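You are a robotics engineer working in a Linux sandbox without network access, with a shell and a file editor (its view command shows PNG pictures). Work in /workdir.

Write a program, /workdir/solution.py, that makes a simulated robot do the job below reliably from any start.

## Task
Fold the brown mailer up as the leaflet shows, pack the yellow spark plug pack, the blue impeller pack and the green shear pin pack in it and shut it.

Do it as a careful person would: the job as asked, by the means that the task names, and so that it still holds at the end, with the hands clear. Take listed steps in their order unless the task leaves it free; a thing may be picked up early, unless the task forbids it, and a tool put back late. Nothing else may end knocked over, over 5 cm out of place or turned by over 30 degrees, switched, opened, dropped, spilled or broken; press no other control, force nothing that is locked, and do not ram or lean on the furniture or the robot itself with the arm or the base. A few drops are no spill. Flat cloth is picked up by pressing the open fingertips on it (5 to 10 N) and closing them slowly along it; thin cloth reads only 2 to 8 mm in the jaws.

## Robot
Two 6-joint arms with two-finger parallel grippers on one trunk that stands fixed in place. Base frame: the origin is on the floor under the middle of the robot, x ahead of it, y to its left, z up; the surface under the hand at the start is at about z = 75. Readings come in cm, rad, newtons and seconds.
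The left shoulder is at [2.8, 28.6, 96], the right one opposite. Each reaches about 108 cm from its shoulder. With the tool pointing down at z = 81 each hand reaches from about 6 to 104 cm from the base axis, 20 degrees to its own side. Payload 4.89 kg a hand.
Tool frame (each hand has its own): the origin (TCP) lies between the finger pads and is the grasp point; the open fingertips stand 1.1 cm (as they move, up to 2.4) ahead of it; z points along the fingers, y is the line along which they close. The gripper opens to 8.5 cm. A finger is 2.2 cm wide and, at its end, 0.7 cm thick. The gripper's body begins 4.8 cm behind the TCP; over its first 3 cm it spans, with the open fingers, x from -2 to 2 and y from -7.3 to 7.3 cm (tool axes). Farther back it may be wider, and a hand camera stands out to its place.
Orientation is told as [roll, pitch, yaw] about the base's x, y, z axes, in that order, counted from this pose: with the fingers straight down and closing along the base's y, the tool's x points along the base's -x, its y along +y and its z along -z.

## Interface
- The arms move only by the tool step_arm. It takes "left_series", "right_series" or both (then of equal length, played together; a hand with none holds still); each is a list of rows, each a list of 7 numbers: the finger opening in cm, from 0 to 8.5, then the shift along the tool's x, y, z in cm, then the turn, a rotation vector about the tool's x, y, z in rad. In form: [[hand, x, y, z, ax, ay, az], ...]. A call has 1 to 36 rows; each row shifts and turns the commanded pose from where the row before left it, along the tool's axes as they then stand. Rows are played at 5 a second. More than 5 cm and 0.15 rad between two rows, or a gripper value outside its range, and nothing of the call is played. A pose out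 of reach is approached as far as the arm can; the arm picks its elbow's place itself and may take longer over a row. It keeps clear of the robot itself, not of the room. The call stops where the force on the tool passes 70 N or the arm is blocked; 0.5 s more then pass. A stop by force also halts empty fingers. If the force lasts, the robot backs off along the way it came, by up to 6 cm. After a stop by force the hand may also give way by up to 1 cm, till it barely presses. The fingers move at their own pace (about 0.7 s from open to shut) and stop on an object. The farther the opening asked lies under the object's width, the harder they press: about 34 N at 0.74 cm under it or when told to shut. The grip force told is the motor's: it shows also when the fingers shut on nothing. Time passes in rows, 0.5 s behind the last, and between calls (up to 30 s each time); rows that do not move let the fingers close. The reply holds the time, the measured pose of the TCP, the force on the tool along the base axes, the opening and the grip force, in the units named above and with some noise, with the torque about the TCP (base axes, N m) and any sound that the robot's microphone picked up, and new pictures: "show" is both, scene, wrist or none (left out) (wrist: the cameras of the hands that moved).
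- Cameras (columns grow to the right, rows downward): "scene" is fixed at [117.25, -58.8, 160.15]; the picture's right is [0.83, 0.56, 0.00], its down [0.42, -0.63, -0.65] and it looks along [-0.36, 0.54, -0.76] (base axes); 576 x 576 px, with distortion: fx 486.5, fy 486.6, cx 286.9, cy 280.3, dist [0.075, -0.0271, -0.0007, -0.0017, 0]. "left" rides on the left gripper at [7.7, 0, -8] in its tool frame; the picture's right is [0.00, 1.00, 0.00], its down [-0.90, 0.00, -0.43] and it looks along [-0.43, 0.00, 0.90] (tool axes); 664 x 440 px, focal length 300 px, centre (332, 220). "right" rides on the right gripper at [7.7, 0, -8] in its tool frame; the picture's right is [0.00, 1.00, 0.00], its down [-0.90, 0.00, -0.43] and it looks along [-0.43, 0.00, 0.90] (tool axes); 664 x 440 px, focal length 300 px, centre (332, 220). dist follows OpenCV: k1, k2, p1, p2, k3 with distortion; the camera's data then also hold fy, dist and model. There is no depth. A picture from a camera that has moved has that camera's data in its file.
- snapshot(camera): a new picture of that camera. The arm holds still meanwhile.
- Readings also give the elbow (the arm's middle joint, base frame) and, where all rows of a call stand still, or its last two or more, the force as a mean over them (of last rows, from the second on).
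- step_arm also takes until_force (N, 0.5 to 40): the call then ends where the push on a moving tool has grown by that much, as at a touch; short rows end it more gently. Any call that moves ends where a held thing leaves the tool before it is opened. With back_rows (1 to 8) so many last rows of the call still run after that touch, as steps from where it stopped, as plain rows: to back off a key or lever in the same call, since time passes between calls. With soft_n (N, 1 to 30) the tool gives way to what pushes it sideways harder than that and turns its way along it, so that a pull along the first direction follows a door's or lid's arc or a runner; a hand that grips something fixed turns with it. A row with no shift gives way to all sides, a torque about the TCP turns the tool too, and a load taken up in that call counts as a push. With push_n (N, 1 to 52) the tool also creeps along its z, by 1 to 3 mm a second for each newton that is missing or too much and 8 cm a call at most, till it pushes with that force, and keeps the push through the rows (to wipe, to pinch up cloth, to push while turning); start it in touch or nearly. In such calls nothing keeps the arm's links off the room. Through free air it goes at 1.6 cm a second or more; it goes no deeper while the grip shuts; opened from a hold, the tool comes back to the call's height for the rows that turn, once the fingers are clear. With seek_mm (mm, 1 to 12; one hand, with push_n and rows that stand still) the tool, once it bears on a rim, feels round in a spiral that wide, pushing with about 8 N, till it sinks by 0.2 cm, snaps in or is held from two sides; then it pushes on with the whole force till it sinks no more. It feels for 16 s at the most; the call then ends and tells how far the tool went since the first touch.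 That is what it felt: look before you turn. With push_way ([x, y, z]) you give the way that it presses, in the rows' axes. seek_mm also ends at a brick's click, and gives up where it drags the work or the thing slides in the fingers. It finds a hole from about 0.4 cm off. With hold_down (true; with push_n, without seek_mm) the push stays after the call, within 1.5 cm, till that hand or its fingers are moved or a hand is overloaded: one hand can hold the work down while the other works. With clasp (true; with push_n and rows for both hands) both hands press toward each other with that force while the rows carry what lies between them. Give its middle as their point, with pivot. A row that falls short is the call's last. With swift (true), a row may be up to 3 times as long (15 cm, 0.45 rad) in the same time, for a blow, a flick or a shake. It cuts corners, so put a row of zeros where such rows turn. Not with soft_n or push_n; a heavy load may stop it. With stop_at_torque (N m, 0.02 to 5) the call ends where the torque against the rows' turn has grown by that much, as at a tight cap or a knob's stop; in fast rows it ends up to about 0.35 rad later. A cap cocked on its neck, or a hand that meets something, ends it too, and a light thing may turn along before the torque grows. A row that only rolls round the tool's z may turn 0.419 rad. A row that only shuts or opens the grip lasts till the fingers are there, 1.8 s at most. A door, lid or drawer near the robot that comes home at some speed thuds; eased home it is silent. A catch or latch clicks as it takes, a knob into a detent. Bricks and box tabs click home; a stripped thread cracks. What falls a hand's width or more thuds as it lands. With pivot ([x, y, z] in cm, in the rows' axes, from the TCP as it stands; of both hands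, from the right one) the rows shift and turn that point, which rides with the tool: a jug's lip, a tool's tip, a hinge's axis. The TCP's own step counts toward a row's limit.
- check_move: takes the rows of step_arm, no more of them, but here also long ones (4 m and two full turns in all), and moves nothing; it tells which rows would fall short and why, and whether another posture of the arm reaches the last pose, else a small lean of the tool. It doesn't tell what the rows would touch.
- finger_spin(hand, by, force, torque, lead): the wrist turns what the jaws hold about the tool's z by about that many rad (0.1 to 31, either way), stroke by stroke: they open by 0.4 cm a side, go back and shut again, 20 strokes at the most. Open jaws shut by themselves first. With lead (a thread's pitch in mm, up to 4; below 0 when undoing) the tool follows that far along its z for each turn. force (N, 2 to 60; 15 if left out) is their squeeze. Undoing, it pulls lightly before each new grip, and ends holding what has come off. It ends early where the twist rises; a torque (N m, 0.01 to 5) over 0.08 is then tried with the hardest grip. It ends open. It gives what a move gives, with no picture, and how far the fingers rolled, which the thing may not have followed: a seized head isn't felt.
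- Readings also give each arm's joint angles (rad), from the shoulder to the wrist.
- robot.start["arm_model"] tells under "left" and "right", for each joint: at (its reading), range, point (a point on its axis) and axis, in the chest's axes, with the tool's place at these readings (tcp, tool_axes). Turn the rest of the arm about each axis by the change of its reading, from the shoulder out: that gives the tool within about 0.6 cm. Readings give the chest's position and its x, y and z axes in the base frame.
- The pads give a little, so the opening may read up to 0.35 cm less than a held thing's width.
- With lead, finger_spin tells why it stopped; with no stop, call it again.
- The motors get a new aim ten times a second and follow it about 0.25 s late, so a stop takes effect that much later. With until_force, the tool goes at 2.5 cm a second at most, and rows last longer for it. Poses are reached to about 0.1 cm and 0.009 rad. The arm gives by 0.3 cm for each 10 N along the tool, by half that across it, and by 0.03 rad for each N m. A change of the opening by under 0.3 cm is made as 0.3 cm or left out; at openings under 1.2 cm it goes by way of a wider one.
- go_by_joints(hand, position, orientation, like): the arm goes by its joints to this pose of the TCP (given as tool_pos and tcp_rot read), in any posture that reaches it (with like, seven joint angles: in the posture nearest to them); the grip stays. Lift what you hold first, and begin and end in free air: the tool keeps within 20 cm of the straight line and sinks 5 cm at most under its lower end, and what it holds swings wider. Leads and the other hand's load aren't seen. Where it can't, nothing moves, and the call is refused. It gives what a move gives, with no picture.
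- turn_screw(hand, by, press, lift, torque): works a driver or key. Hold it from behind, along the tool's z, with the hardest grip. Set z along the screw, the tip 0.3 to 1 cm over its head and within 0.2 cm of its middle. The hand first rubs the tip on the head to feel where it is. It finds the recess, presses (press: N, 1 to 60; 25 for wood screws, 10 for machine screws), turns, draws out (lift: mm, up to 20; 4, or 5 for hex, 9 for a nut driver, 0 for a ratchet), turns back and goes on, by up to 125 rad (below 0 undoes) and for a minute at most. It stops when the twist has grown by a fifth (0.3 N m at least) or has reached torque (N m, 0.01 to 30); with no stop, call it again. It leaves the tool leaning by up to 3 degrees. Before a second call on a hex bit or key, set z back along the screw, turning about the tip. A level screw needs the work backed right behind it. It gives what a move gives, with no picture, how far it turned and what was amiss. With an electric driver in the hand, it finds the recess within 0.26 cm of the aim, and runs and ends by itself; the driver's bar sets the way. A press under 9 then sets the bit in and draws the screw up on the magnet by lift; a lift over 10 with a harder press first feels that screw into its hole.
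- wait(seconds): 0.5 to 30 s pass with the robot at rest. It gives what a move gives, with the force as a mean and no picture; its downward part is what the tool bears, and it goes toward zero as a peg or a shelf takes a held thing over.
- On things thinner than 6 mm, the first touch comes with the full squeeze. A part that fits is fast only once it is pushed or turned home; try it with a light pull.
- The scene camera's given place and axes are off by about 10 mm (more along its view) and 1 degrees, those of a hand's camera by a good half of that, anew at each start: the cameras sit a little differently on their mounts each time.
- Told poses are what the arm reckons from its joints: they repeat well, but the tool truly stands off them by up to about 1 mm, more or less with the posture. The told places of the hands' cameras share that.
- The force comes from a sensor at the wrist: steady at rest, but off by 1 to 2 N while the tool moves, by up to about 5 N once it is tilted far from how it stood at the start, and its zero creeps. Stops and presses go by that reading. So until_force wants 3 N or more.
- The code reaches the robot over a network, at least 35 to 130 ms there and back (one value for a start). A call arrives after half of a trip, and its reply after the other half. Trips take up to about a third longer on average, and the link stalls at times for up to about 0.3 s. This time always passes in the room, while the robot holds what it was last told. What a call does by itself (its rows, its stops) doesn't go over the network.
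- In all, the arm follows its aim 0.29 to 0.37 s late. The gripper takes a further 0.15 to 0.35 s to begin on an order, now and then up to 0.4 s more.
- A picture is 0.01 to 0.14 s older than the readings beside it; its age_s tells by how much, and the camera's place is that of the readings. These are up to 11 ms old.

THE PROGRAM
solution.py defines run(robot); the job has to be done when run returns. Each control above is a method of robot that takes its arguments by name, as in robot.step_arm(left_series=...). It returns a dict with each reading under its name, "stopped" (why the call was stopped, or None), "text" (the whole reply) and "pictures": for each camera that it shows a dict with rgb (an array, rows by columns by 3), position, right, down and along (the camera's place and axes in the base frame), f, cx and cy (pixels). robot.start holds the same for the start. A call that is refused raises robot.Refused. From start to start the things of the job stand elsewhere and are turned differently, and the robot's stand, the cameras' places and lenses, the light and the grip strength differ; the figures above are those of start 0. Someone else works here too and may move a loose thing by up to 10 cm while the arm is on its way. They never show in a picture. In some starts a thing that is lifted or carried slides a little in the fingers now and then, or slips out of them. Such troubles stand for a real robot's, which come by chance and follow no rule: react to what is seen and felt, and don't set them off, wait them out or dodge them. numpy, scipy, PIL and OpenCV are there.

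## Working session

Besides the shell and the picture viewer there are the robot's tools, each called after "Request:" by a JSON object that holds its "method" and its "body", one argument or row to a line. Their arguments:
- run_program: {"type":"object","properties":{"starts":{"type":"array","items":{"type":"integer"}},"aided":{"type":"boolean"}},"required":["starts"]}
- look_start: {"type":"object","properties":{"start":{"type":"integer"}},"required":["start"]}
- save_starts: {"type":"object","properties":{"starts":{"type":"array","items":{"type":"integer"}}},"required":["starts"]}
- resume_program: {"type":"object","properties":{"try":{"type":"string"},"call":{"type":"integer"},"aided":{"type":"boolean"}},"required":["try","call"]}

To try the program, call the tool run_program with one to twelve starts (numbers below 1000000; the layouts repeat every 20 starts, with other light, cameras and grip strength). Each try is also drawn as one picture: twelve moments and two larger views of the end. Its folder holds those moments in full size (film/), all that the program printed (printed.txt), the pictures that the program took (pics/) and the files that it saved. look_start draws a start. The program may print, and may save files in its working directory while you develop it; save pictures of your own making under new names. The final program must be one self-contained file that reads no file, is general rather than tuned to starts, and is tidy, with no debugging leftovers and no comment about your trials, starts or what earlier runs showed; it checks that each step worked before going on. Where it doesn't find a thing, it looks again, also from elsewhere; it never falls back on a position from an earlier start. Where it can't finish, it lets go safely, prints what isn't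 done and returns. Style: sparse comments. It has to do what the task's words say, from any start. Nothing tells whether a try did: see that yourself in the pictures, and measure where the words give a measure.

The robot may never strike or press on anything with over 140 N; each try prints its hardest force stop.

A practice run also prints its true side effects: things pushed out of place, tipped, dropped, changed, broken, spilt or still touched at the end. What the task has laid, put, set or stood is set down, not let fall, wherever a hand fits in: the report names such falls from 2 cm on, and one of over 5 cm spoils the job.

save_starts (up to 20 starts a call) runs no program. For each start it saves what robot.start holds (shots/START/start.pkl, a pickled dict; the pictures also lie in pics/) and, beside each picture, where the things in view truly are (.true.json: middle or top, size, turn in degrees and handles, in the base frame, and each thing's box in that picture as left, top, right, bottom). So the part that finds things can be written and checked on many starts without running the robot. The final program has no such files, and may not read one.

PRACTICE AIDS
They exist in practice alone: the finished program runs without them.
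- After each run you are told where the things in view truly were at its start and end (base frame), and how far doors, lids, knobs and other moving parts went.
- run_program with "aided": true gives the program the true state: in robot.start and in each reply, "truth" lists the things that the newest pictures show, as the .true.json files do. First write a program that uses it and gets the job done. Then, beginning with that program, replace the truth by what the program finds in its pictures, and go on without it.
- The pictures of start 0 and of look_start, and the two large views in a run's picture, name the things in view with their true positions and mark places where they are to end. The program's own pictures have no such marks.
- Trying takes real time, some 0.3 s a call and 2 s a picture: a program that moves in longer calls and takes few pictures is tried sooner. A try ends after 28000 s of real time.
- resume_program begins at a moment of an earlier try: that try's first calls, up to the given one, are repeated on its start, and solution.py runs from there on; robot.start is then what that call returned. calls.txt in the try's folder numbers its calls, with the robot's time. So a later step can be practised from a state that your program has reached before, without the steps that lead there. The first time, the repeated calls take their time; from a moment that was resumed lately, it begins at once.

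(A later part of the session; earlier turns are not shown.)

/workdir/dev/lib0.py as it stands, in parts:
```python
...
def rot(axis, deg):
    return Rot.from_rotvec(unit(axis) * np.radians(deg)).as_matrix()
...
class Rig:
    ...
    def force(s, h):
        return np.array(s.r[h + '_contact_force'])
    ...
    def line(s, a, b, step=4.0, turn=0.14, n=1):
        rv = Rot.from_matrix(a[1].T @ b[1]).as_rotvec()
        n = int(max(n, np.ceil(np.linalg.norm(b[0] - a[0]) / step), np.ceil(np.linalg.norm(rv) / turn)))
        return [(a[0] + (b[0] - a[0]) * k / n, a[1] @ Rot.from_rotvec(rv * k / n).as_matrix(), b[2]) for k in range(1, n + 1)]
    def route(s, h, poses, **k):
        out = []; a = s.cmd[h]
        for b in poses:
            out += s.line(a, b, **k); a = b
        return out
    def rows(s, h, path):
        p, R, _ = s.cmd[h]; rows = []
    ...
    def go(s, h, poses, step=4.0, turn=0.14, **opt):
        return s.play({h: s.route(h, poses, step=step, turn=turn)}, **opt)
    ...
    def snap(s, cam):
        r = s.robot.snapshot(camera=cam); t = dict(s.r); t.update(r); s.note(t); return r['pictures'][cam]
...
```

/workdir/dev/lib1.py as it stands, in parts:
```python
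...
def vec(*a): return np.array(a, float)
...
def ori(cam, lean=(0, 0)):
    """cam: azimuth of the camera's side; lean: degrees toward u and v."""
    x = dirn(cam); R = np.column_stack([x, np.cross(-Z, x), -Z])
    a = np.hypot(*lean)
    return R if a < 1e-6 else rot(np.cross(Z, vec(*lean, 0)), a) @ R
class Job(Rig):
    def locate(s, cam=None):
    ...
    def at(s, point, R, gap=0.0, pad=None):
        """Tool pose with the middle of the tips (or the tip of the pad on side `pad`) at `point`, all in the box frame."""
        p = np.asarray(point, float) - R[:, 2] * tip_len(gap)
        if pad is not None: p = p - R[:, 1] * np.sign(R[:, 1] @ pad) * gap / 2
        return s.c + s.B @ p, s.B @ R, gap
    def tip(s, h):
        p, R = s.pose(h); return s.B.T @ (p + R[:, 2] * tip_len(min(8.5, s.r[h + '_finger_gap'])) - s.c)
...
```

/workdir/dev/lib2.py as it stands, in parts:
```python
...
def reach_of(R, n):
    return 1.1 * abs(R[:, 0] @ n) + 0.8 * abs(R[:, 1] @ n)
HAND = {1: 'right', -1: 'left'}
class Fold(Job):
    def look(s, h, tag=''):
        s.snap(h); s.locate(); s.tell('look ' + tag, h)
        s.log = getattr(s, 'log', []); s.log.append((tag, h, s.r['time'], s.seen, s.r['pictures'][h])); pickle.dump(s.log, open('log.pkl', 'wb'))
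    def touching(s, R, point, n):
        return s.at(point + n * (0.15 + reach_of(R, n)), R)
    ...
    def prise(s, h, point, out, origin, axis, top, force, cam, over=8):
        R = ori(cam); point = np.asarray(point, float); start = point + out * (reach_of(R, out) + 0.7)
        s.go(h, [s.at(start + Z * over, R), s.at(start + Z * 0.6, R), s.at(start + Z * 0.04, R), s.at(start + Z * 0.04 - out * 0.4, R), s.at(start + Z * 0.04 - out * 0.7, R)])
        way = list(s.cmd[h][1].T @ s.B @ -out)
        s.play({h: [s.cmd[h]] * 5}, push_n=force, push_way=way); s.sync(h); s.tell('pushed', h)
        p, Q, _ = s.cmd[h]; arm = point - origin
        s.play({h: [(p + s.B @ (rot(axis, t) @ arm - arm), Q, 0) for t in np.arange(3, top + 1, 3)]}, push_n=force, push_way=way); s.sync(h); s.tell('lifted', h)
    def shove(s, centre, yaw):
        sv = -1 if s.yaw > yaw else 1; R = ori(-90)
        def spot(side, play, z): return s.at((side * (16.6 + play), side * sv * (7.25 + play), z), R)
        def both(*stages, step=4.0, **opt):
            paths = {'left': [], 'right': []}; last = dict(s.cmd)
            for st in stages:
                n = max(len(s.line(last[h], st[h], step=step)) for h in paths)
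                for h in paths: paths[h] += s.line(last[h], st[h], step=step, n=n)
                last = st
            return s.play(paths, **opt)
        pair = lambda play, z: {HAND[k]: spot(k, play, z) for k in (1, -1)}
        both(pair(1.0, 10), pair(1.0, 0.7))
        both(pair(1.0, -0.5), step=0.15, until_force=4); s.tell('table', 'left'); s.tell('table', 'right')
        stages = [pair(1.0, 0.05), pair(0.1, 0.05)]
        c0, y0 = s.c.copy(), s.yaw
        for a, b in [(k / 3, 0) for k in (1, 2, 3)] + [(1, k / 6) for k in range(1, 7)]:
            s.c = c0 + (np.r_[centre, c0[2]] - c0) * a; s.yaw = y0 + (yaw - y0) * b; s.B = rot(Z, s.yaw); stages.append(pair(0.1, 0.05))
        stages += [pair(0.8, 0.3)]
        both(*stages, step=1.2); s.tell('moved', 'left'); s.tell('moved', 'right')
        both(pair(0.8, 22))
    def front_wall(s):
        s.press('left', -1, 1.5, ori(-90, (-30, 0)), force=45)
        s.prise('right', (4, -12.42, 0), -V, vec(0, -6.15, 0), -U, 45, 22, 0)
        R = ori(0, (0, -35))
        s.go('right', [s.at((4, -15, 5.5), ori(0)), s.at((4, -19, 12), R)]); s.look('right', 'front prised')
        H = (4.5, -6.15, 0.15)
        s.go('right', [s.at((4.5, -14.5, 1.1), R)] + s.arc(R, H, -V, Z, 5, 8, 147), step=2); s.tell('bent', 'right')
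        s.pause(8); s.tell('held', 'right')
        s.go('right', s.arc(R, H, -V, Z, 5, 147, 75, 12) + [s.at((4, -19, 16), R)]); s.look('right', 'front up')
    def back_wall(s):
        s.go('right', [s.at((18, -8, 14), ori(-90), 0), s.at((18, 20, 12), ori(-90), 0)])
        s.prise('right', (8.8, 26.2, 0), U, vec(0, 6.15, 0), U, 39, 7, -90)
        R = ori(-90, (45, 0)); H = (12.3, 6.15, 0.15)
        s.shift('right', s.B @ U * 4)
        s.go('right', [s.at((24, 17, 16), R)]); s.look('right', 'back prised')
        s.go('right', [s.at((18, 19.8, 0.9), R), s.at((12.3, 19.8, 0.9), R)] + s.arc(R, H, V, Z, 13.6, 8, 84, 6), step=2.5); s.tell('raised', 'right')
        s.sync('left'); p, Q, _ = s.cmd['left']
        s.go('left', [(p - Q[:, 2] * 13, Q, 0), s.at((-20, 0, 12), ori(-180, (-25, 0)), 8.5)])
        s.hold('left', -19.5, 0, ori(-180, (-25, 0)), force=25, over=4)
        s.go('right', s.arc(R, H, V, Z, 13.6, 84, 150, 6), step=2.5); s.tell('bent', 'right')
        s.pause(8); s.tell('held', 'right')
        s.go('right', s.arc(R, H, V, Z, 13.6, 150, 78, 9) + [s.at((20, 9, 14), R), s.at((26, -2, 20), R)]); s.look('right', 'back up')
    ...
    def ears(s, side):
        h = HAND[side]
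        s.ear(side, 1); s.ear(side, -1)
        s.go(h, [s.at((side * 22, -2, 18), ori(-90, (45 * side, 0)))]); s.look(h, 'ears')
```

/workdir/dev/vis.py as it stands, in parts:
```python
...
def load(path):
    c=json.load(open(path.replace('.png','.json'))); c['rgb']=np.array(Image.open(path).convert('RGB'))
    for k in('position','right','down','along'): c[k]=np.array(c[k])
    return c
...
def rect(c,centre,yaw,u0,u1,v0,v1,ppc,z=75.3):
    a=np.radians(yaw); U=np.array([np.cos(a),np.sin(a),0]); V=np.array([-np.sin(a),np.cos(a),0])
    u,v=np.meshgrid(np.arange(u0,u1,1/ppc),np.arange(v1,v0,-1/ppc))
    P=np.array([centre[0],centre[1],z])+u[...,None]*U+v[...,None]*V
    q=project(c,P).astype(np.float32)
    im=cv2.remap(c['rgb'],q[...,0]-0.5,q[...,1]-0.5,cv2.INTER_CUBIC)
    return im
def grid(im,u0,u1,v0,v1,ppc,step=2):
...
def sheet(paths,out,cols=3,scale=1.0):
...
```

Request:
{"method": "run_program", "body": {
  "starts": [2],
  "aided": true
}}

```text
start 2: the program ran to its end; ended at 127 s after 40 calls; force stops 0; side effects: spares left inner is still touched; picture: runs/015_start2/film.png
truly, at the start (base frame, cm): brown mailer middle [46.3, 17.7, 75.1], turned -74.0 degrees; yellow spark plug pack middle [59.5, -17.5, 77.1], turned -91.0 degrees; brown mailer inside top [46.6, 17.8, 75.3], turned -74.0 degrees; blue impeller pack middle [52.5, -17.4, 77.2], turned -91.0 degrees; green shear pin pack middle [44.5, -17.2, 76.9], turned -91.0 degrees; brown mailer lid middle [64.0, 22.9, 75.1], turned to -0.0 degrees (shut 90.0, open 0.0); brown mailer tuck flap middle [72.4, 25.4, 75.1], turned to -0.0 degrees (shut 90.0, open 0.0); spares board middle [51.0, -17.3, 75.4], turned -91.0 degrees; mailer leaflet middle [91.1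, 19.5, 88.3], turned -93.0 degrees; brown mailer right lid wing middle [67.3, 11.9, 75.1], turned to 0.0 degrees (shut 90.0, open 0.0); brown mailer left lid wing middle [60.8, 34.0, 75.1], turned to 0.0 degrees (shut 90.0, open 0.0); brown mailer back wall middle [55.2, 20.3, 75.1], turned to -0.0 degrees (shut 90.0, open 0.0); used spark plug middle [62.4, -49.5, 79.4], turned 180.0 degrees; used spark plug middle [66.0, -49.5, 79.4], turned 180.0 degrees; brown mailer right back ear middle [58.6, 8.1, 75.1], turned to 0.0 degrees (shut 90.0, open 0.0); brown mailer left back ear middle [51.5, 32.5, 75.1], turned to 0.0 degrees (shut 90.0, open 0.0)
truly, at the end (base frame, cm): brown mailer middle [46.0, 18.7, 75.1], turned -83.0 degrees; yellow spark plug pack middle [59.5, -17.5, 77.1], turned -91.0 degrees; brown mailer inside top [46.4, 18.7, 75.3], turned -83.0 degrees; blue impeller pack middle [52.5, -17.4, 77.2], turned -91.0 degrees; green shear pin pack middle [44.5, -17.2, 76.9], turned -91.0 degrees; brown mailer left inner wall middle [43.5, 38.9, 75.1], turned to 0.6 degrees (shut 90.0, open 0.0); brown mailer left wall top middle [43.9, 35.5, 75.1], turned to -0.5 degrees (shut 90.0, open 0.0); brown mailer left outer wall middle [44.4, 32.1, 75.1], turned to -0.0 degrees (shut 90.0, open 0.0); brown mailer left back ear middle [53.6, 32.4, 75.2], turned to 0.0 degrees (shut 90.0, open 0.0); brown mailer left front ear middle [35.4, 30.2, 75.2], turned to -0.0 degrees (shut 90.0, open 0.0); brown mailer right inner wall middle [48.6, -1.6, 75.2], turned to -0.0 degrees (shut 90.0, open 0.0); brown mailer left lid wing middle [63.0, 32.4, 75.2], turned to -0.0 degrees (shut 90.0, open 0.0); brown mailer right wall top middle [48.1, 1.8, 75.2], turned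 to 0.0 degrees (shut 90.0, open 0.0); brown mailer back wall middle [55.3, 19.8, 75.2], turned to 1.1 degrees (shut 90.0, open 0.0); brown mailer front wall middle [36.8, 17.5, 75.1], turned to 0.0 degrees (shut 90.0, open 0.0); brown mailer right outer wall middle [47.7, 5.3, 75.2], turned to 0.0 degrees (shut 90.0, open 0.0)
truly, parts that move: brown mailer lid turns from 90 (shut) to 0 (open) degrees: -0 at the start, -1.6 to -0 on the way, -1.6 at the end; brown mailer tuck flap turns from 90 (shut) to 0 (open) degrees: -0 at the start, -0 to 0.9 on the way, 0.9 at the end; brown mailer right lid wing turns from 90 (shut) to 0 (open) degrees: 0 at the start, 0 to 0 on the way, -0 at the end; brown mailer left lid wing turns from 90 (shut) to 0 (open) degrees: 0 at the start, 0 to 0 on the way, -0 at the end; brown mailer back wall turns from 90 (shut) to 0 (open) degrees: -0 at the start, -0 to 1.6 on the way, 1.1 at the end; brown mailer right back ear turns from 90 (shut) to 0 (open) degrees: 0 at the start, 0 to 0 on the way, 0 at the end; brown mailer left back ear turns from 90 (shut) to 0 (open) degrees: 0 at the start, 0 to 0 on the way, 0 at the end; brown mailer right front ear turns from 90 (shut) to 0 (open) degrees: -0 at the start, -0 to -0 on the way, 0 at the end
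start [46.3  17.69 75.  ] -73.73979529168804
table t=5 l tip[-17.65   8.2   -0.02] F[-0.22  0.69  0.8 ] g0.0 |  | [46.3  17.69] -73.7
table t=5 r tip[17.59 -8.24 -0.06] F[0.56 0.15 0.5 ] g0.0 |  | [46.3  17.69] -73.7
moved t=8 l tip[-17.31   8.06   0.26] F[-0.1  0.   0.1] g0.0 |  | [46.3 19.2] -90.0
moved t=8 r tip[17.39 -8.09  0.26] F[-0.3  0.9  0.2] g0.0 |  | [46.3 19.2] -90.0
look moved t=10 r tip[15.62 -9.72 22.05] F[-0.31 -0.06 -0.5 ] g0.0 |  | [45.98 18.46] -83.1
hold t=19 l tip[-0.93  1.57  0.31] F[-0.15 -8.75 45.3 ] g0.0 |  | [45.98 18.46] -83.1
pushed t=23 r tip[  4.01 -11.2    0.25] F[-0.95 -2.    4.6 ] g0.0 |  | [45.98 18.46] -83.1
lifted t=26 r tip[ 4.03 -1.3   4.56] F[-0.12 -0.19 -0.9 ] g0.0 |  | [45.98 18.46] -83.1
look front prised t=30 r tip[  4.05 -19.02  11.96] F[-2.3   0.18 -1.9 ] g0.0 |  | [46.02 18.46] -83.1
bent t=36 r tip[ 4.51 -1.95  2.97] F[-2.53 -0.1  -1.  ] g0.0 |  | [46.02 18.46] -83.1
held t=44 r tip[ 4.51 -1.97  2.96] F[-2.34 -0.22 -0.7 ] g0.0 |  | [46.02 18.46] -83.1
look front up t=48 r tip[  4.02 -18.9   15.95] F[-2.2   0.17 -1.6 ] g0.0 |  | [46.02 18.46] -83.1
pushed t=56 r tip[ 9.29 26.42  0.05] F[ 6.39 -0.47 -0.2 ] g0.0 |  | [46.02 18.46] -83.1
lifted t=60 r tip[ 8.51 21.93 12.72] F[0.35 0.36 0.1 ] g0.0 | backwall=2 lid=-2 tuckflap=1 | [46.02 18.46] -83.1
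look back prised t=63 r tip[23.97 16.94 16.  ] F[ 1.73 -0.71  1.  ] g0.0 | backwall=2 lid=-2 | [46.1  18.46] -83.1
raised t=68 r tip[12.3   8.8  13.52] F[ 1.94 -0.64  1.3 ] g0.0 | backwall=2 lid=-2 | [46.1  18.46] -83.1
bent t=79 r tip[12.31 -5.05  8.06] F[ 1.59 -1.    1.4 ] g0.0 | Linnerwall=1 Lwalltop=-0 | [46.1  18.46] -83.1
held t=88 r tip[12.32 -5.06  8.05] F[ 1.5  -0.89  1.3 ] g0.0 | Linnerwall=1 Lwalltop=-0 | [46.1  18.46] -83.1
look back up t=92 r tip[26.19 -1.88 19.97] F[ 1.35 -0.47  1.7 ] g0.0 | backwall=1 Linnerwall=1 Lwalltop=-0 | [46.01 18.66] -83.1
bent t=98 r tip[7.06 2.62 3.05] F[ 1.19 -0.95  1.  ] g0.0 | backwall=1 Linnerwall=1 Lwalltop=-0 | [46.01 18.66] -83.1
held t=106 r tip[7.06 2.61 3.07] F[ 1.33 -0.66  1.3 ] g0.0 | backwall=1 Linnerwall=1 Lwalltop=-0 | [46.01 18.66] -83.1
bent t=114 r tip[ 7.13 -2.74  3.07] F[ 1.96 -0.44  1.6 ] g0.0 | Linnerwall=1 Lwalltop=-0 | [46.01 18.66] -83.1
held t=122 r tip[ 7.14 -2.74  3.07] F[ 2.58 -0.31  1.4 ] g0.0 | Linnerwall=1 Lwalltop=-0 | [46.01 18.66] -83.1
look ears t=127 r tip[22.   -2.06 18.03] F[ 1.55 -0.49  1.4 ] g0.0 | backwall=1 Linnerwall=1 Lwalltop=-0 | [46.02 18.66] -83.1
```

```bash
cd /workdir; ls runs/015_start2/pics; python3 - <<'E'
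import sys; sys.path.insert(0,'dev')
from vis import *
import glob,json
P=sorted(glob.glob('runs/015_start2/pics/*right.png'))
sheet(P[1:7],'v/a.png',3,0.8)
for s in range(20):
  for cam in('left','right'):
    T={t['name']:t for t in json.load(open(f'shots/{s}/pics/000_{cam}.true.json'))['things']}
    if s==3 and cam=='left':
        for n,t in T.items(): print(n,{k:v for k,v in t.items() if k not in('name','box')})
E
```

```text
000_left.json
000_left.png
000_right.json
000_right.png
000_scene.json
000_scene.png
007_right.json
007_right.png
018_right.json
018_right.png
024_right.json
024_right.png
033_right.json
033_right.png
045_right.json
045_right.png
057_right.json
057_right.png
brown mailer {'centre': [52.9, 18.7, 75.1], 'size': [20.6, 12.3, 0.3], 'yaw': -90.0, 'tilt': 0, 'foot_top_z': [75.0, 75.3]}
yellow spark plug pack {'centre': [45.0, -23.7, 77.1], 'size': [9.0, 2.6, 2.4], 'yaw': 94.0, 'tilt': 0, 'foot_top_z': [75.9, 78.3]}
brown mailer inside {'top': [53.3, 18.7, 75.3], 'size': [16.2, 9.6], 'yaw': -90.0}
blue impeller pack {'centre': [51.9, -23.2, 77.2], 'size': [5.6, 5.4, 2.6], 'yaw': 94.0, 'tilt': 0, 'foot_top_z': [75.9, 78.5]}
green shear pin pack {'centre': [59.9, -22.6, 76.9], 'size': [7.0, 4.2, 2.0], 'yaw': 94.0, 'tilt': 0, 'foot_top_z': [75.9, 77.9]}
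brown mailer back wall {'centre': [62.2, 18.7, 75.1], 'moves': 'turns', 'axis': [0.01, -1.0, 0.0], 'pivot': [59.1, 18.7, 75.1], 'now': -0.0, 'shut_open': [90.0, 0.0]}
brown mailer right outer wall {'centre': [53.0, 5.2, 75.1], 'moves': 'turns', 'axis': [-1.0, -0.01, 0.0], 'pivot': [53.0, 8.3, 75.1], 'now': 0.0, 'shut_open': [90.0, 0.0]}
brown mailer front wall {'centre': [43.6, 18.6, 75.1], 'moves': 'turns', 'axis': [-0.01, 1.0, 0.0], 'pivot': [46.8, 18.6, 75.1], 'now': 0.0, 'shut_open': [90.0, 0.0]}
brown mailer right back ear {'centre': [62.2, 6.0, 75.1], 'handles': [[61.8, 3.8, 75.1]], 'moves': 'turns', 'axis': [-1.0, -0.01, 0.0], 'pivot': [62.4, 8.8, 75.1], 'now': 0.0, 'shut_open': [90.0, 0.0]}
brown mailer right wall top {'centre': [53.0, 1.7, 75.1], 'moves': 'turns', 'axis': [-1.0, -0.01, 0.0], 'pivot': [53.0, 2.0, 75.1], 'now': 0.0, 'shut_open': [90.0, 0.0]}
brown mailer right front ear {'centre': [43.8, 5.9, 75.1], 'handles': [[44.3, 3.7, 75.1]], 'moves': 'turns', 'axis': [-1.0, -0.01, 0.0], 'pivot': [43.6, 8.6, 75.1], 'now': -0.0, 'shut_open': [90.0, 0.0]}
brown mailer left outer wall {'centre': [52.8, 32.2, 75.1], 'moves': 'turns', 'axis': [1.0, 0.01, 0.0], 'pivot': [52.8, 29.0, 75.1], 'now': 0.0, 'shut_open': [90.0, 0.0]}
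brown mailer right inner wall {'centre': [53.1, -1.7, 75.1], 'handles': [[53.1, -4.1, 75.1]], 'moves': 'turns', 'axis': [-1.0, -0.01, 0.0], 'pivot': [53.0, 1.4, 75.1], 'now': 0.0, 'shut_open': [90.0, 0.0]}
brown mailer lid {'centre': [71.4, 18.8, 75.1], 'moves': 'turns', 'axis': [0.01, -1.0, 0.0], 'pivot': [65.4, 18.8, 75.1], 'now': 0.0, 'shut_open': [90.0, 0.0]}
brown mailer left back ear {'centre': [62.0, 31.5, 75.1], 'handles': [[61.6, 33.7, 75.1]], 'moves': 'turns', 'axis': [1.0, 0.01, 0.0], 'pivot': [62.2, 28.7, 75.1], 'now': 0.0, 'shut_open': [90.0, 0.0]}
spares board {'centre': [53.4, -23.1, 75.4], 'size': [15.0, 26.0, 0.9], 'yaw': 94.0, 'tilt': 0, 'foot_top_z': [75.0, 75.9]}
```

View /workdir/v/a.png

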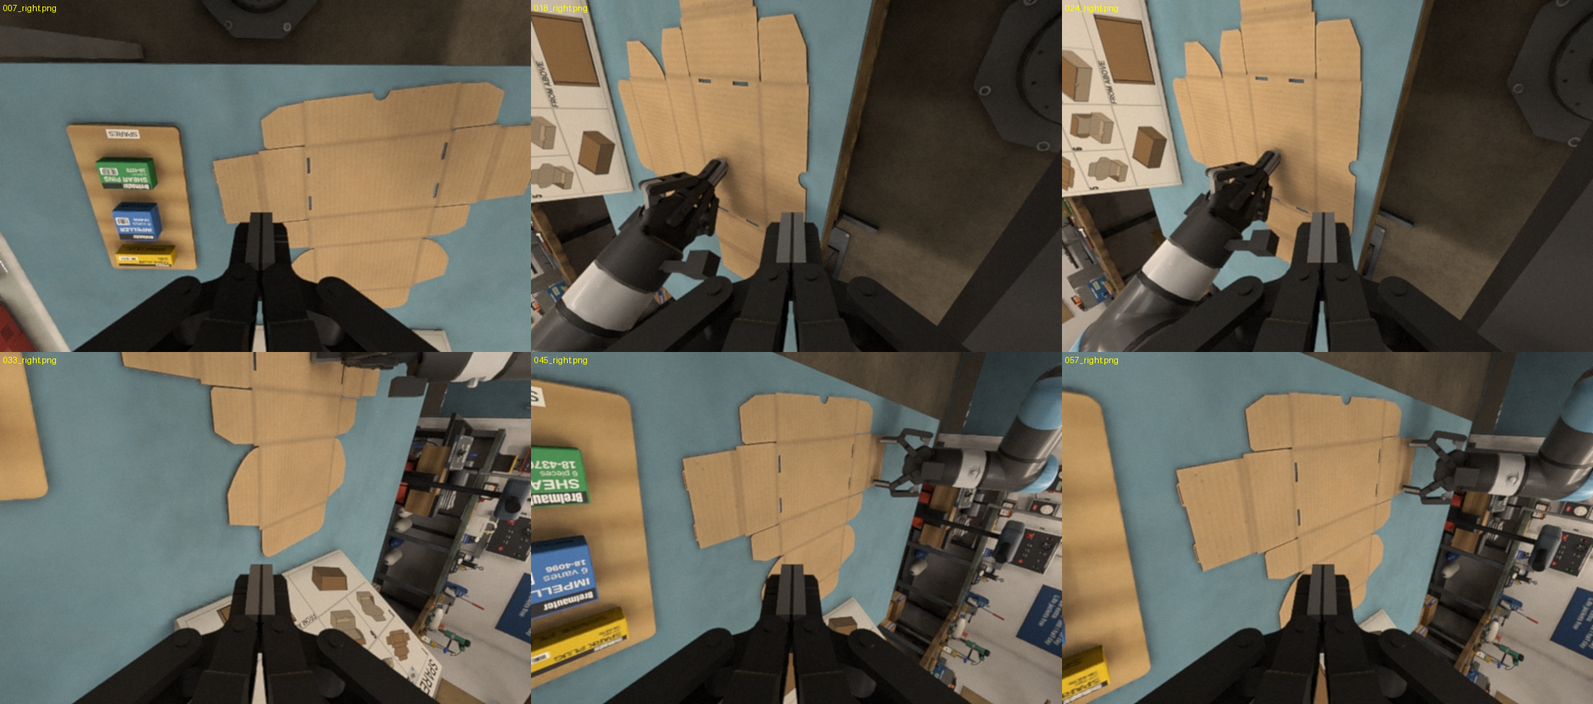

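```bash
cd /workdir; python3 - <<'E'
import sys; sys.path.insert(0,'dev')
from vis import *
ims=[]
for n,c0 in (('033',(46.1,18.46)),('045',(46.01,18.66))):
    c=load(f'runs/015_start2/pics/{n}_right.png')
    im=rect(c,c0,-83.1,-2,26,-14,32,24)
    ims.append(grid(im,-2,26,-14,32,24))
Image.fromarray(np.hstack(ims)).save('v/a.png')
E
```

```text
(no output)
```

View /workdir/v/a.png

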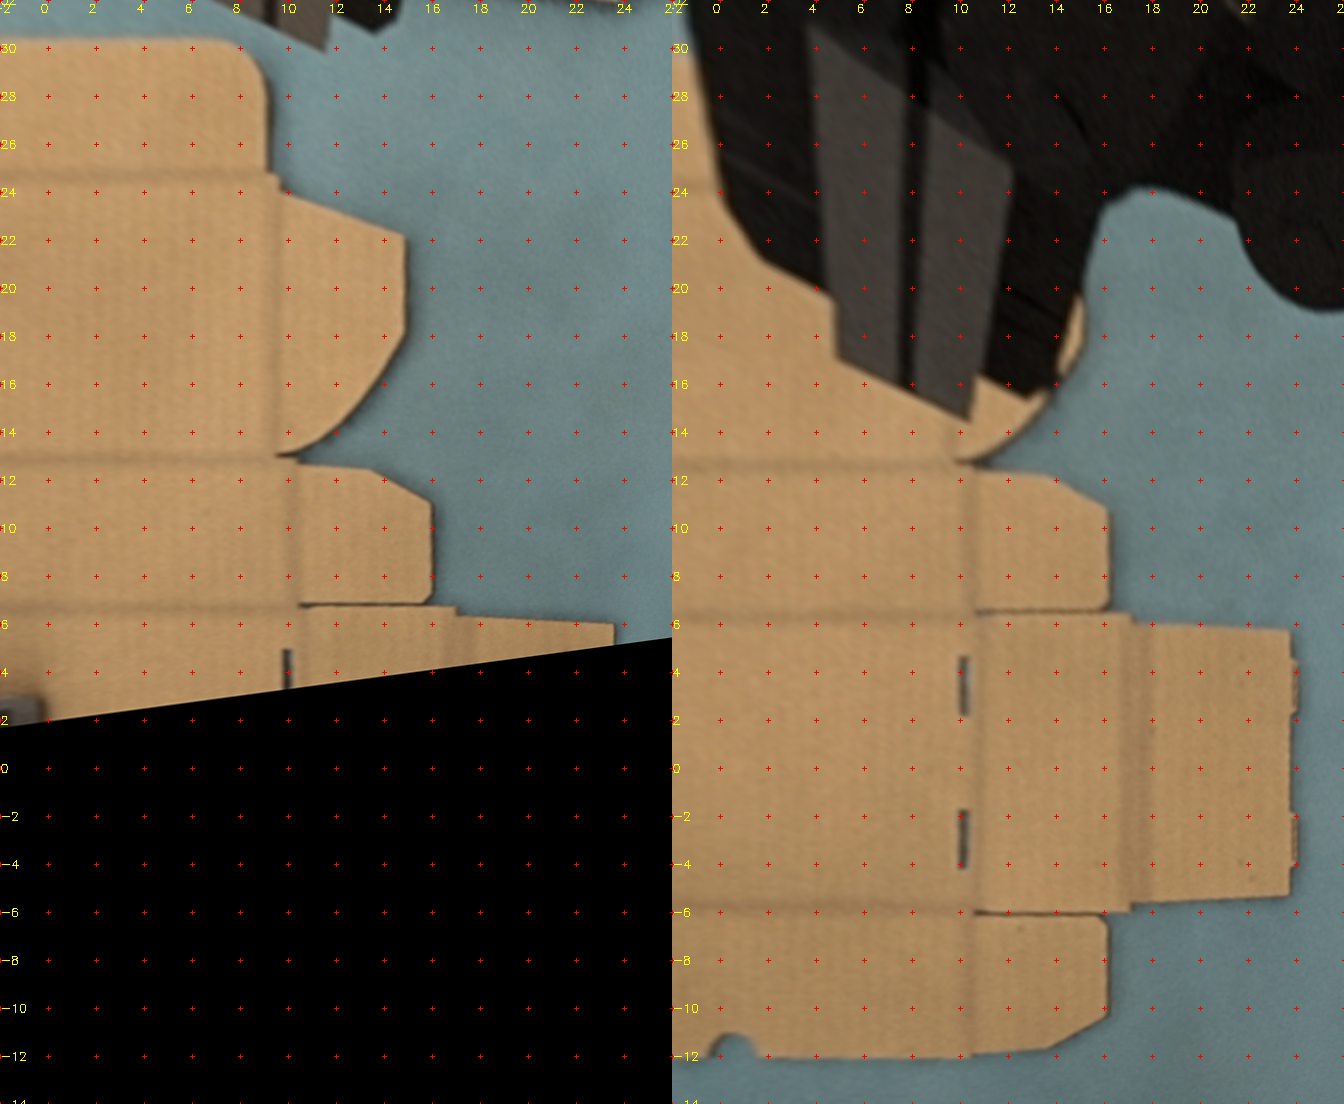

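```bash
cd /workdir
python3 - <<'E'
import re
s=open('/workdir/dev/lib0.py').read()
s=s.replace("""        for b in poses:
            out += s.line(a, b, **k); a = b
""","""        for b in poses:
            if isinstance(b, int): out += [a] * b
            else: out += s.line(a, b, **k); a = b
""")
open('/workdir/dev/lib0.py','w').write(s)
s=open('/workdir/dev/lib2.py').read()
s=s.replace("0.8 * abs(R[:, 1] @ n)\n","0.75 * abs(R[:, 1] @ n)\ndef corner_of(R, n):\n    return 1.1 * np.sign(round(R[:, 0] @ n, 6)) * R[:, 0] + 0.75 * np.sign(round(R[:, 1] @ n, 6)) * R[:, 1]\n")
s=s.replace("""start = point + out * (reach_of(R, out) + 0.7)
        s.go(h, [s.at(start + Z * over, R), s.at(start + Z * 0.6, R), s.at(start + Z * 0.04, R), s.at(start + Z * 0.04 - out * 0.4, R), s.at(start + Z * 0.04 - out * 0.7, R)])
""","""start = point - corner_of(R, -out) + out * 0.7
        s.go(h, [s.at(start + Z * over, R), s.at(start + Z * 0.7, R), 1, s.at(start + Z * 0.2, R), s.at(start + Z * 0.04, R), 2, s.at(start + Z * 0.04 - out * 0.4, R), s.at(start + Z * 0.04 - out * 0.7, R)])
""")
s=s.replace("(16.6 + play), side * sv * (7.25 + play)","(16.25 + play), side * sv * (7.35 + play)")
s=s.replace("""        stages += [pair(0.8, 0.3)]
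""","""        stages += [stages[-1]] * 3 + [pair(0.8, 0.3)]
""").replace("stages = [pair(1.0, 0.05), pair(0.1, 0.05)]","stages = [pair(1.0, 0.05), pair(0.1, 0.05), pair(0.1, 0.05)]")
s=s.replace("(8.8, 26.2, 0), U, vec(0, 6.15, 0), U, 39, 7, -90)","(8.85, 27.2, 0), U, vec(0, 6.15, 0), U, 39, 7, -70)")
s=s.replace("s.look('right', 'front prised')","s.look('right', 'front prised'); s.need('front wall', 9)").replace("s.look('right', 'back prised')","s.look('right', 'back prised'); s.need('back wall', 6)")
s=s.replace("    def touching(","    def need(s, name, deg):\n        if s.truth[name]['now'] < deg: raise SystemError(name)\n    def touching(")
open('/workdir/dev/lib2.py','w').write(s)
E
cat > dev/e11.py <<'E'
def run(robot):
    g = Fold(robot); g.locate(); print('start', g.c, g.yaw)
    try:
        g.shove((g.c[0], -17.3 + 7.5 + 29), -90); g.look('right', 'moved')
        g.go('right', [g.at((14, -14, 14), ori(0), 0)])
        g.front_wall(); g.back_wall(); g.ears(1)
    except SystemError as e: print('failed', e)
E
cat dev/lib0.py dev/lib1.py dev/lib2.py dev/e11.py > solution.py
```

```text
(no output)
```

Request:
{"method": "run_program", "body": {
  "starts": [2],
  "aided": true
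}}

```text
start 2: the program ran to its end; ended at 31 s after 13 calls; force stops 0; side effects: spares is still touched; picture: runs/016_start2/film.png
truly, at the start (base frame, cm): brown mailer middle [46.3, 17.7, 75.1], turned -74.0 degrees; yellow spark plug pack middle [59.5, -17.5, 77.1], turned -91.0 degrees; brown mailer inside top [46.6, 17.8, 75.3], turned -74.0 degrees; blue impeller pack middle [52.5, -17.4, 77.2], turned -91.0 degrees; green shear pin pack middle [44.5, -17.2, 76.9], turned -91.0 degrees; brown mailer lid middle [64.0, 22.9, 75.1], turned to -0.0 degrees (shut 90.0, open 0.0); brown mailer tuck flap middle [72.4, 25.4, 75.1], turned to -0.0 degrees (shut 90.0, open 0.0); spares board middle [51.0, -17.3, 75.4], turned -91.0 degrees; mailer leaflet middle [91.1, 19.5, 88.3], turned -93.0 degrees; brown mailer right lid wing middle [67.3, 11.9, 75.1], turned to 0.0 degrees (shut 90.0, open 0.0); brown mailer left lid wing middle [60.8, 34.0, 75.1], turned to 0.0 degrees (shut 90.0, open 0.0); brown mailer back wall middle [55.2, 20.3, 75.1], turned to -0.0 degrees (shut 90.0, open 0.0); used spark plug middle [62.4, -49.5, 79.4], turned 180.0 degrees; used spark plug middle [66.0, -49.5, 79.4], turned 180.0 degrees; brown mailer right back ear middle [58.6, 8.1, 75.1], turned to 0.0 degrees (shut 90.0, open 0.0); brown mailer left back ear middle [51.5, 32.5, 75.1], turned to 0.0 degrees (shut 90.0, open 0.0)
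truly, at the end (base frame, cm): brown mailer middle [46.3, 18.3, 75.1], turned -85.0 degrees; yellow spark plug pack middle [59.5, -17.5, 77.1], turned -91.0 degrees; brown mailer inside top [46.6, 18.3, 75.3], turned -85.0 degrees; blue impeller pack middle [52.5, -17.4, 77.2], turned -91.0 degrees; green shear pin pack middle [44.5, -17.2, 76.9], turned -91.0 degrees; brown mailer back wall middle [55.5, 19.1, 75.1], turned to 0.0 degrees (shut 90.0, open 0.0); brown mailer front wall middle [37.0, 17.6, 75.1], turned to 0.0 degrees (shut 90.0, open 0.0); brown mailer left outer wall middle [45.2, 31.8, 75.1], turned to 0.0 degrees (shut 90.0, open 0.0); brown mailer left back ear middle [54.4, 31.7, 75.1], turned to 0.0 degrees (shut 90.0, open 0.0); brown mailer left wall top middle [44.9, 35.2, 75.2], turned to -0.0 degrees (shut 90.0, open 0.0); brown mailer left front ear middle [36.1, 30.3, 75.2], turned to 0.0 degrees (shut 90.0, open 0.0); brown mailer right outer wall middle [47.3, 4.9, 75.1], turned to 0.0 degrees (shut 90.0, open 0.0); brown mailer right back ear middle [56.4, 6.3, 75.2], turned to 0.0 degrees (shut 90.0, open 0.0); brown mailer lid middle [64.6, 19.8, 75.2], turned to -0.0 degrees (shut 90.0, open 0.0); brown mailer left inner wall middle [44.6, 38.7, 75.2], turned to -0.0 degrees (shut 90.0, open 0.0); brown mailer right front ear middle [38.1, 4.9, 75.2], turned to 0.0 degrees (shut 90.0, open 0.0)
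truly, parts that move: brown mailer lid turns from 90 (shut) to 0 (open) degrees: -0 at the start, -0 to -0 on the way, -0 at the end; brown mailer tuck flap turns from 90 (shut) to 0 (open) degrees: -0 at the start, -0 to -0 on the way, -0 at the end; brown mailer right lid wing turns from 90 (shut) to 0 (open) degrees: 0 at the start, 0 to 0 on the way, 0 at the end; brown mailer left lid wing turns from 90 (shut) to 0 (open) degrees: 0 at the start, 0 to 0 on the way, 0 at the end; brown mailer back wall turns from 90 (shut) to 0 (open) degrees: -0 at the start, -0 to -0 on the way, 0 at the end; brown mailer right back ear turns from 90 (shut) to 0 (open) degrees: 0 at the start, 0 to 0 on the way, 0 at the end; brown mailer left back ear turns from 90 (shut) to 0 (open) degrees: 0 at the start, 0 to 0 on the way, 0 at the end; brown mailer right front ear turns from 90 (shut) to 0 (open) degrees: -0 at the start, -0 to -0 on the way, 0 at the end
start [46.3  17.69 75.  ] -73.73979529168804
table t=5 l tip[-17.27   8.33  -0.01] F[-0.28  0.81  0.5 ] g0.0 |  | [46.3  17.69] -73.7
table t=5 r tip[17.25 -8.35 -0.06] F[0.48 0.59 0.3 ] g0.0 |  | [46.3  17.69] -73.7
moved t=9 l tip[-17.02   8.11   0.28] F[-0.1 -0.1  0.5] g0.0 |  | [46.3 19.2] -90.0
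moved t=9 r tip[17.08 -8.14  0.33] F[ 0.   0.7 -0.3] g0.0 |  | [46.3 19.2] -90.0
look moved t=11 r tip[15.48 -9.42 22.07] F[ 0.03  0.4  -0.1 ] g0.0 |  | [46.24 18.3 ] -85.4
hold t=19 l tip[-0.92  1.5   0.28] F[ 1.18 -9.12 46.4 ] g0.0 |  | [46.24 18.3 ] -85.4
pushed t=24 r tip[  4.   -11.06   0.27] F[ 0.23 -2.13  4.3 ] g0.0 |  | [46.24 18.3 ] -85.4
lifted t=28 r tip[ 3.98 -1.12  4.53] F[ 0.35  0.57 -0.3 ] g0.0 |  | [46.24 18.3 ] -85.4
look front prised t=31 r tip[  4.12 -18.94  11.9 ] F[-2.62 -0.19 -1.7 ] g0.0 |  | [46.26 18.3 ] -85.4
failed front wall
```

```bash
cd /workdir; ls runs/016_start2/film; cat runs/016_start2/calls.txt; python3 - <<'E'
from PIL import Image
import glob
P=sorted(glob.glob('runs/016_start2/film/*.png'))
print(Image.open(P[0]).size)
import sys; sys.path.insert(0,'dev')
from vis import *
sheet(P[1:10],'v/a.png',3,0.9)
E
```

```text
00_0s.png
01_5s.png
02_5s.png
03_11s.png
04_11s.png
05_17s.png
06_17s.png
07_22s.png
08_22s.png
09_28s.png
10_28s.png
11_31s.png
1 3.1 s step_arm
2 5.2 s step_arm
3 9.3 s step_arm
4 11.3 s step_arm
5 11.4 s snapshot
6 14.5 s step_arm
7 17.1 s step_arm
8 19.0 s step_arm
9 22.1 s step_arm
10 23.9 s step_arm
11 27.6 s step_arm
12 31.0 s step_arm
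13 31.1 s snapshot
(640, 400)
```

View /workdir/v/a.png

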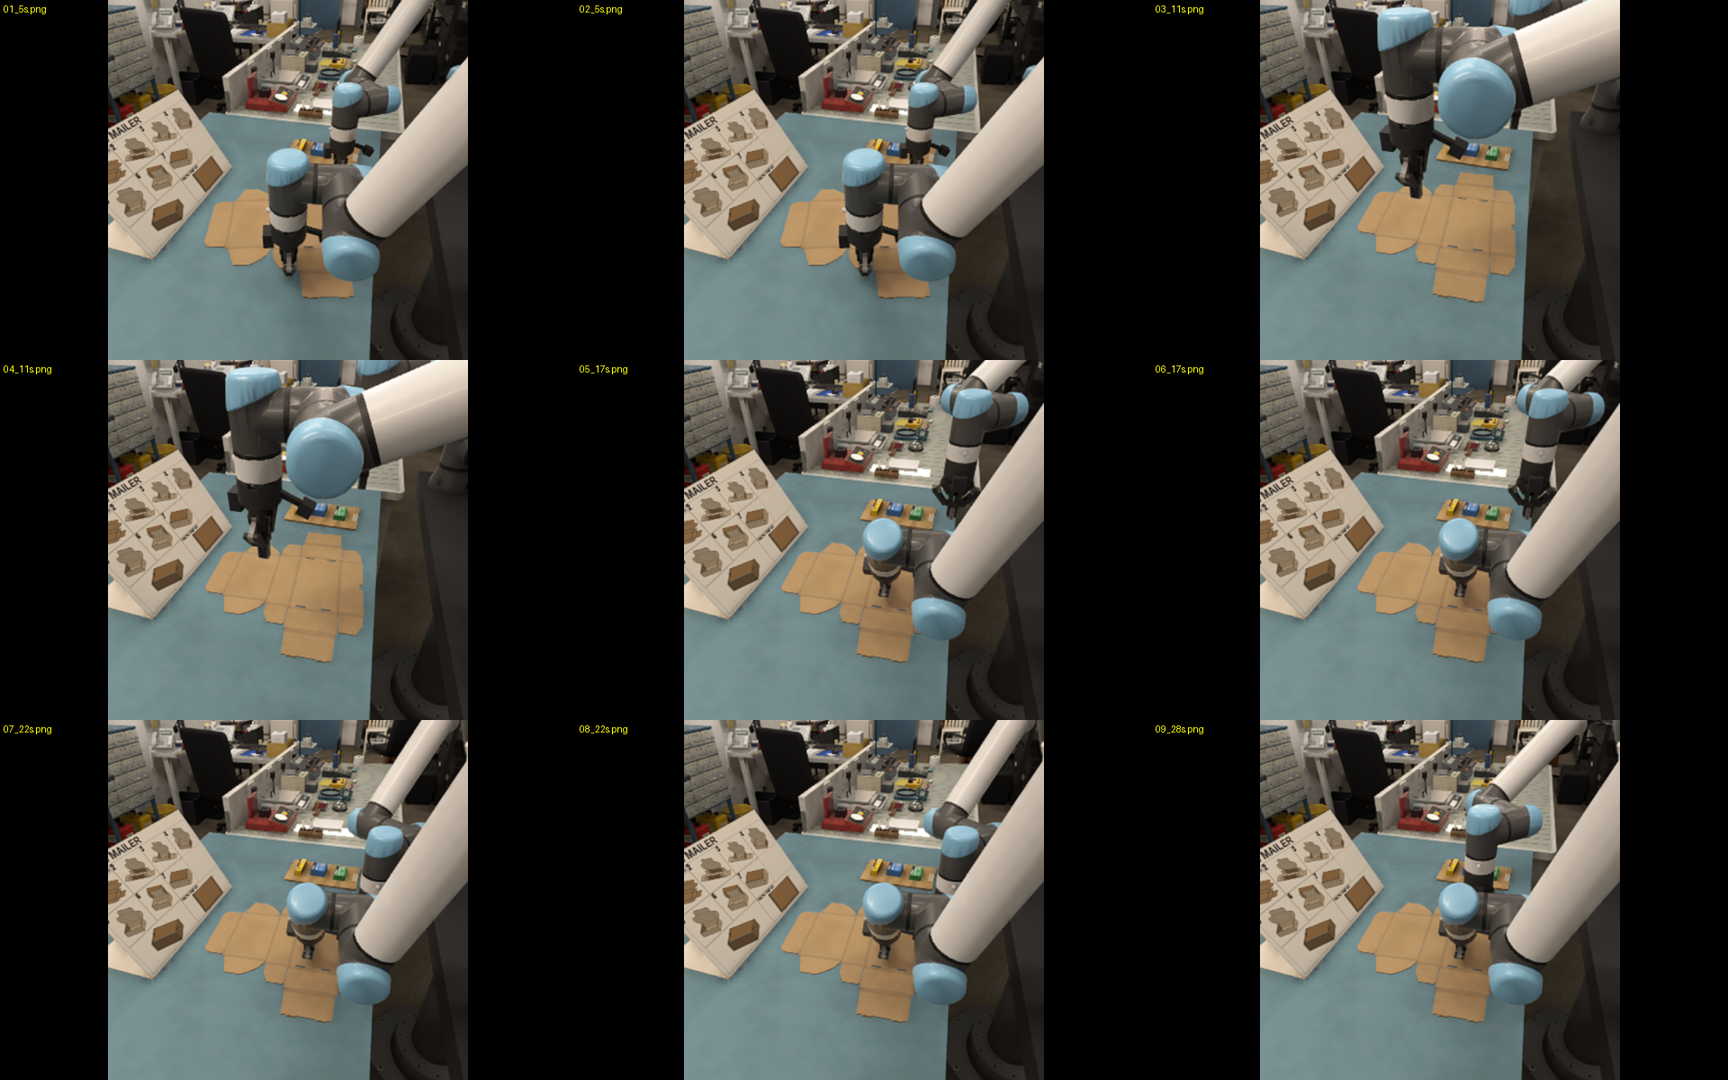

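```bash
cd /workdir; cat > dev/e12.py <<'E'
def run(robot):
    g = Fold(robot); g.snap('right'); g.locate(); g.c[:2] = (46.24, 18.3); g.yaw = -85.4; g.B = rot(Z, g.yaw)
    h = 'right'
    def T(tag): print(tag, g.tip(h), g.B.T @ g.force(h))
    def probe(p, out, R, z, steps, d=0.1):
        p = vec(*p, 0) + out * reach_of(R, out)
        g.go(h, [g.at(p + out * 0.6 + Z * 3, R), g.at(p + out * 0.6 + Z * z, R)]); T(f'down z={z}')
        for k in steps:
            g.go(h, [g.at(p - out * k + Z * z, R)]); T(f'  in {k}')
        g.go(h, [g.at(p + out * 0.6 + Z * 3, R)])
    probe((15.5, -8), U, ori(0), 0.05, (-0.1, 0.1, 0.3, 0.6, 0.9))
    g.go(h, [g.at((14, -15, 3), ori(0))])
    probe((4, -12.42), -V, ori(0), 0.04, (-0.1, 0.1, 0.25, 0.4, 0.55, 0.7, 0.9))
    probe((4, -12.42), -V, ori(0), -0.2, (0.1, 0.25, 0.4, 0.55, 0.7, 0.9, 1.1))
    g.look(h)
E
cat dev/lib0.py dev/lib1.py dev/lib2.py dev/e12.py > solution.py
```

```text
(no output)
```

Request:
{"method": "resume_program", "body": {
  "try": "runs/016_start2",
  "call": 8,
  "aided": true
}}

```text
start 2: the program ran to its end; ended at 47 s after 28 calls; force stops 0; side effects: spares is still touched; picture: runs/017_start2/film.png
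truly, at the start (base frame, cm): brown mailer middle [46.3, 17.7, 75.1], turned -74.0 degrees; yellow spark plug pack middle [59.5, -17.5, 77.1], turned -91.0 degrees; brown mailer inside top [46.6, 17.8, 75.3], turned -74.0 degrees; blue impeller pack middle [52.5, -17.4, 77.2], turned -91.0 degrees; green shear pin pack middle [44.5, -17.2, 76.9], turned -91.0 degrees; brown mailer lid middle [64.0, 22.9, 75.1], turned to -0.0 degrees (shut 90.0, open 0.0); brown mailer tuck flap middle [72.4, 25.4, 75.1], turned to -0.0 degrees (shut 90.0, open 0.0); spares board middle [51.0, -17.3, 75.4], turned -91.0 degrees; mailer leaflet middle [91.1, 19.5, 88.3], turned -93.0 degrees; brown mailer right lid wing middle [67.3, 11.9, 75.1], turned to 0.0 degrees (shut 90.0, open 0.0); brown mailer left lid wing middle [60.8, 34.0, 75.1], turned to 0.0 degrees (shut 90.0, open 0.0); brown mailer back wall middle [55.2, 20.3, 75.1], turned to -0.0 degrees (shut 90.0, open 0.0); used spark plug middle [62.4, -49.5, 79.4], turned 180.0 degrees; used spark plug middle [66.0, -49.5, 79.4], turned 180.0 degrees; brown mailer right back ear middle [58.6, 8.1, 75.1], turned to 0.0 degrees (shut 90.0, open 0.0); brown mailer left back ear middle [51.5, 32.5, 75.1], turned to 0.0 degrees (shut 90.0, open 0.0)
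truly, at the end (base frame, cm): brown mailer middle [46.4, 18.6, 75.1], turned -86.0 degrees; yellow spark plug pack middle [59.5, -17.5, 77.1], turned -91.0 degrees; brown mailer inside top [46.8, 18.6, 75.3], turned -86.0 degrees; blue impeller pack middle [52.5, -17.4, 77.2], turned -91.0 degrees; green shear pin pack middle [44.5, -17.2, 76.9], turned -91.0 degrees; brown mailer front wall middle [37.2, 18.0, 75.2], turned to 0.2 degrees (shut 90.0, open 0.0); brown mailer back wall middle [55.7, 19.2, 75.1], turned to 0.0 degrees (shut 90.0, open 0.0); brown mailer right front ear middle [38.1, 5.3, 75.2], turned to 0.0 degrees (shut 90.0, open 0.0); brown mailer left outer wall middle [45.5, 32.0, 75.2], turned to 0.0 degrees (shut 90.0, open 0.0); brown mailer left back ear middle [54.7, 31.9, 75.2], turned to 0.0 degrees (shut 90.0, open 0.0); brown mailer left wall top middle [45.3, 35.5, 75.2], turned to -0.0 degrees (shut 90.0, open 0.0); brown mailer left front ear middle [36.4, 30.7, 75.2], turned to 0.0 degrees (shut 90.0, open 0.0); brown mailer right outer wall middle [47.3, 5.1, 75.2], turned to 0.0 degrees (shut 90.0, open 0.0); brown mailer right back ear middle [56.4, 6.4, 75.2], turned to 0.0 degrees (shut 90.0, open 0.0); brown mailer lid middle [64.8, 19.8, 75.2], turned to -0.0 degrees (shut 90.0, open 0.0); brown mailer left inner wall middle [45.1, 38.9, 75.2], turned to -0.0 degrees (shut 90.0, open 0.0)
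truly, parts that move: brown mailer lid turns from 90 (shut) to 0 (open) degrees: -0 at the start, -0 to -0 on the way, -0 at the end; brown mailer tuck flap turns from 90 (shut) to 0 (open) degrees: -0 at the start, -0 to -0 on the way, -0 at the end; brown mailer right lid wing turns from 90 (shut) to 0 (open) degrees: 0 at the start, 0 to 0 on the way, 0 at the end; brown mailer left lid wing turns from 90 (shut) to 0 (open) degrees: 0 at the start, 0 to 0 on the way, 0 at the end; brown mailer back wall turns from 90 (shut) to 0 (open) degrees: -0 at the start, -0 to -0 on the way, 0 at the end; brown mailer right back ear turns from 90 (shut) to 0 (open) degrees: 0 at the start, 0 to 0 on the way, 0 at the end; brown mailer left back ear turns from 90 (shut) to 0 (open) degrees: 0 at the start, 0 to 0 on the way, 0 at the end; brown mailer right front ear turns from 90 (shut) to 0 (open) degrees: -0 at the start, -0.1 to -0 on the way, 0 at the end
down z=0.05 [17.16 -7.94  0.02] [-0.07  0.41  0.5 ]
  in -0.1 [16.87 -7.97  0.08] [6.43 1.39 0.2 ]
  in 0.1 [16.86 -7.98  0.08] [12.8   0.68  3.3 ]
  in 0.3 [16.75 -7.99  0.05] [18.02 -1.75  4.9 ]
  in 0.6 [16.61 -8.02  0.07] [20.04 -1.61  4.6 ]
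  in 0.9 [16.45 -8.08  0.06] [24.76 -4.    6.4 ]
down z=0.04 [  3.9  -13.73   0.05] [ 0.02  0.2  -0.5 ]
  in -0.1 [  3.92 -13.22   0.05] [ 0.18 -0.32 -0.1 ]
  in 0.1 [  3.88 -13.03   0.04] [ 0.38 -0.23  0.  ]
  in 0.25 [  3.95 -12.88   0.11] [ 0.47 -1.64  2.6 ]
  in 0.4 [  3.91 -12.79   0.2 ] [ 0.71 -2.36  4.1 ]
  in 0.55 [  3.9  -12.58   0.23] [-0.64 -2.96  4.6 ]
  in 0.7 [  3.92 -12.46   0.24] [-0.38 -2.18  4.2 ]
  in 0.9 [  3.91 -12.24   0.23] [ 0.01 -2.41  3.9 ]
down z=-0.2 [  3.94 -13.72  -0.02] [ 0.98 -0.28  3.9 ]
  in 0.1 [  3.89 -13.11  -0.05] [ 0.79 -2.67  4.9 ]
  in 0.25 [  3.93 -12.95  -0.05] [-0.57 -3.36  5.  ]
  in 0.4 [  3.91 -12.88  -0.05] [-0.4  -6.19  5.2 ]
  in 0.55 [  3.91 -12.84  -0.05] [ 0.84 -9.5   5.8 ]
  in 0.7 [  3.92 -12.82  -0.05] [  1.79 -12.68   6.3 ]
  in 0.9 [  3.92 -12.78  -0.05] [  2.74 -15.87   6.9 ]
  in 1.1 [  3.93 -12.74  -0.04] [  3.39 -20.24   8.4 ]
look  t=46 r tip[  4.56 -13.79   2.96] F[-0.67  0.44 -0.4 ] g0.0 |  | [46.42 18.6 ] -86.6
```

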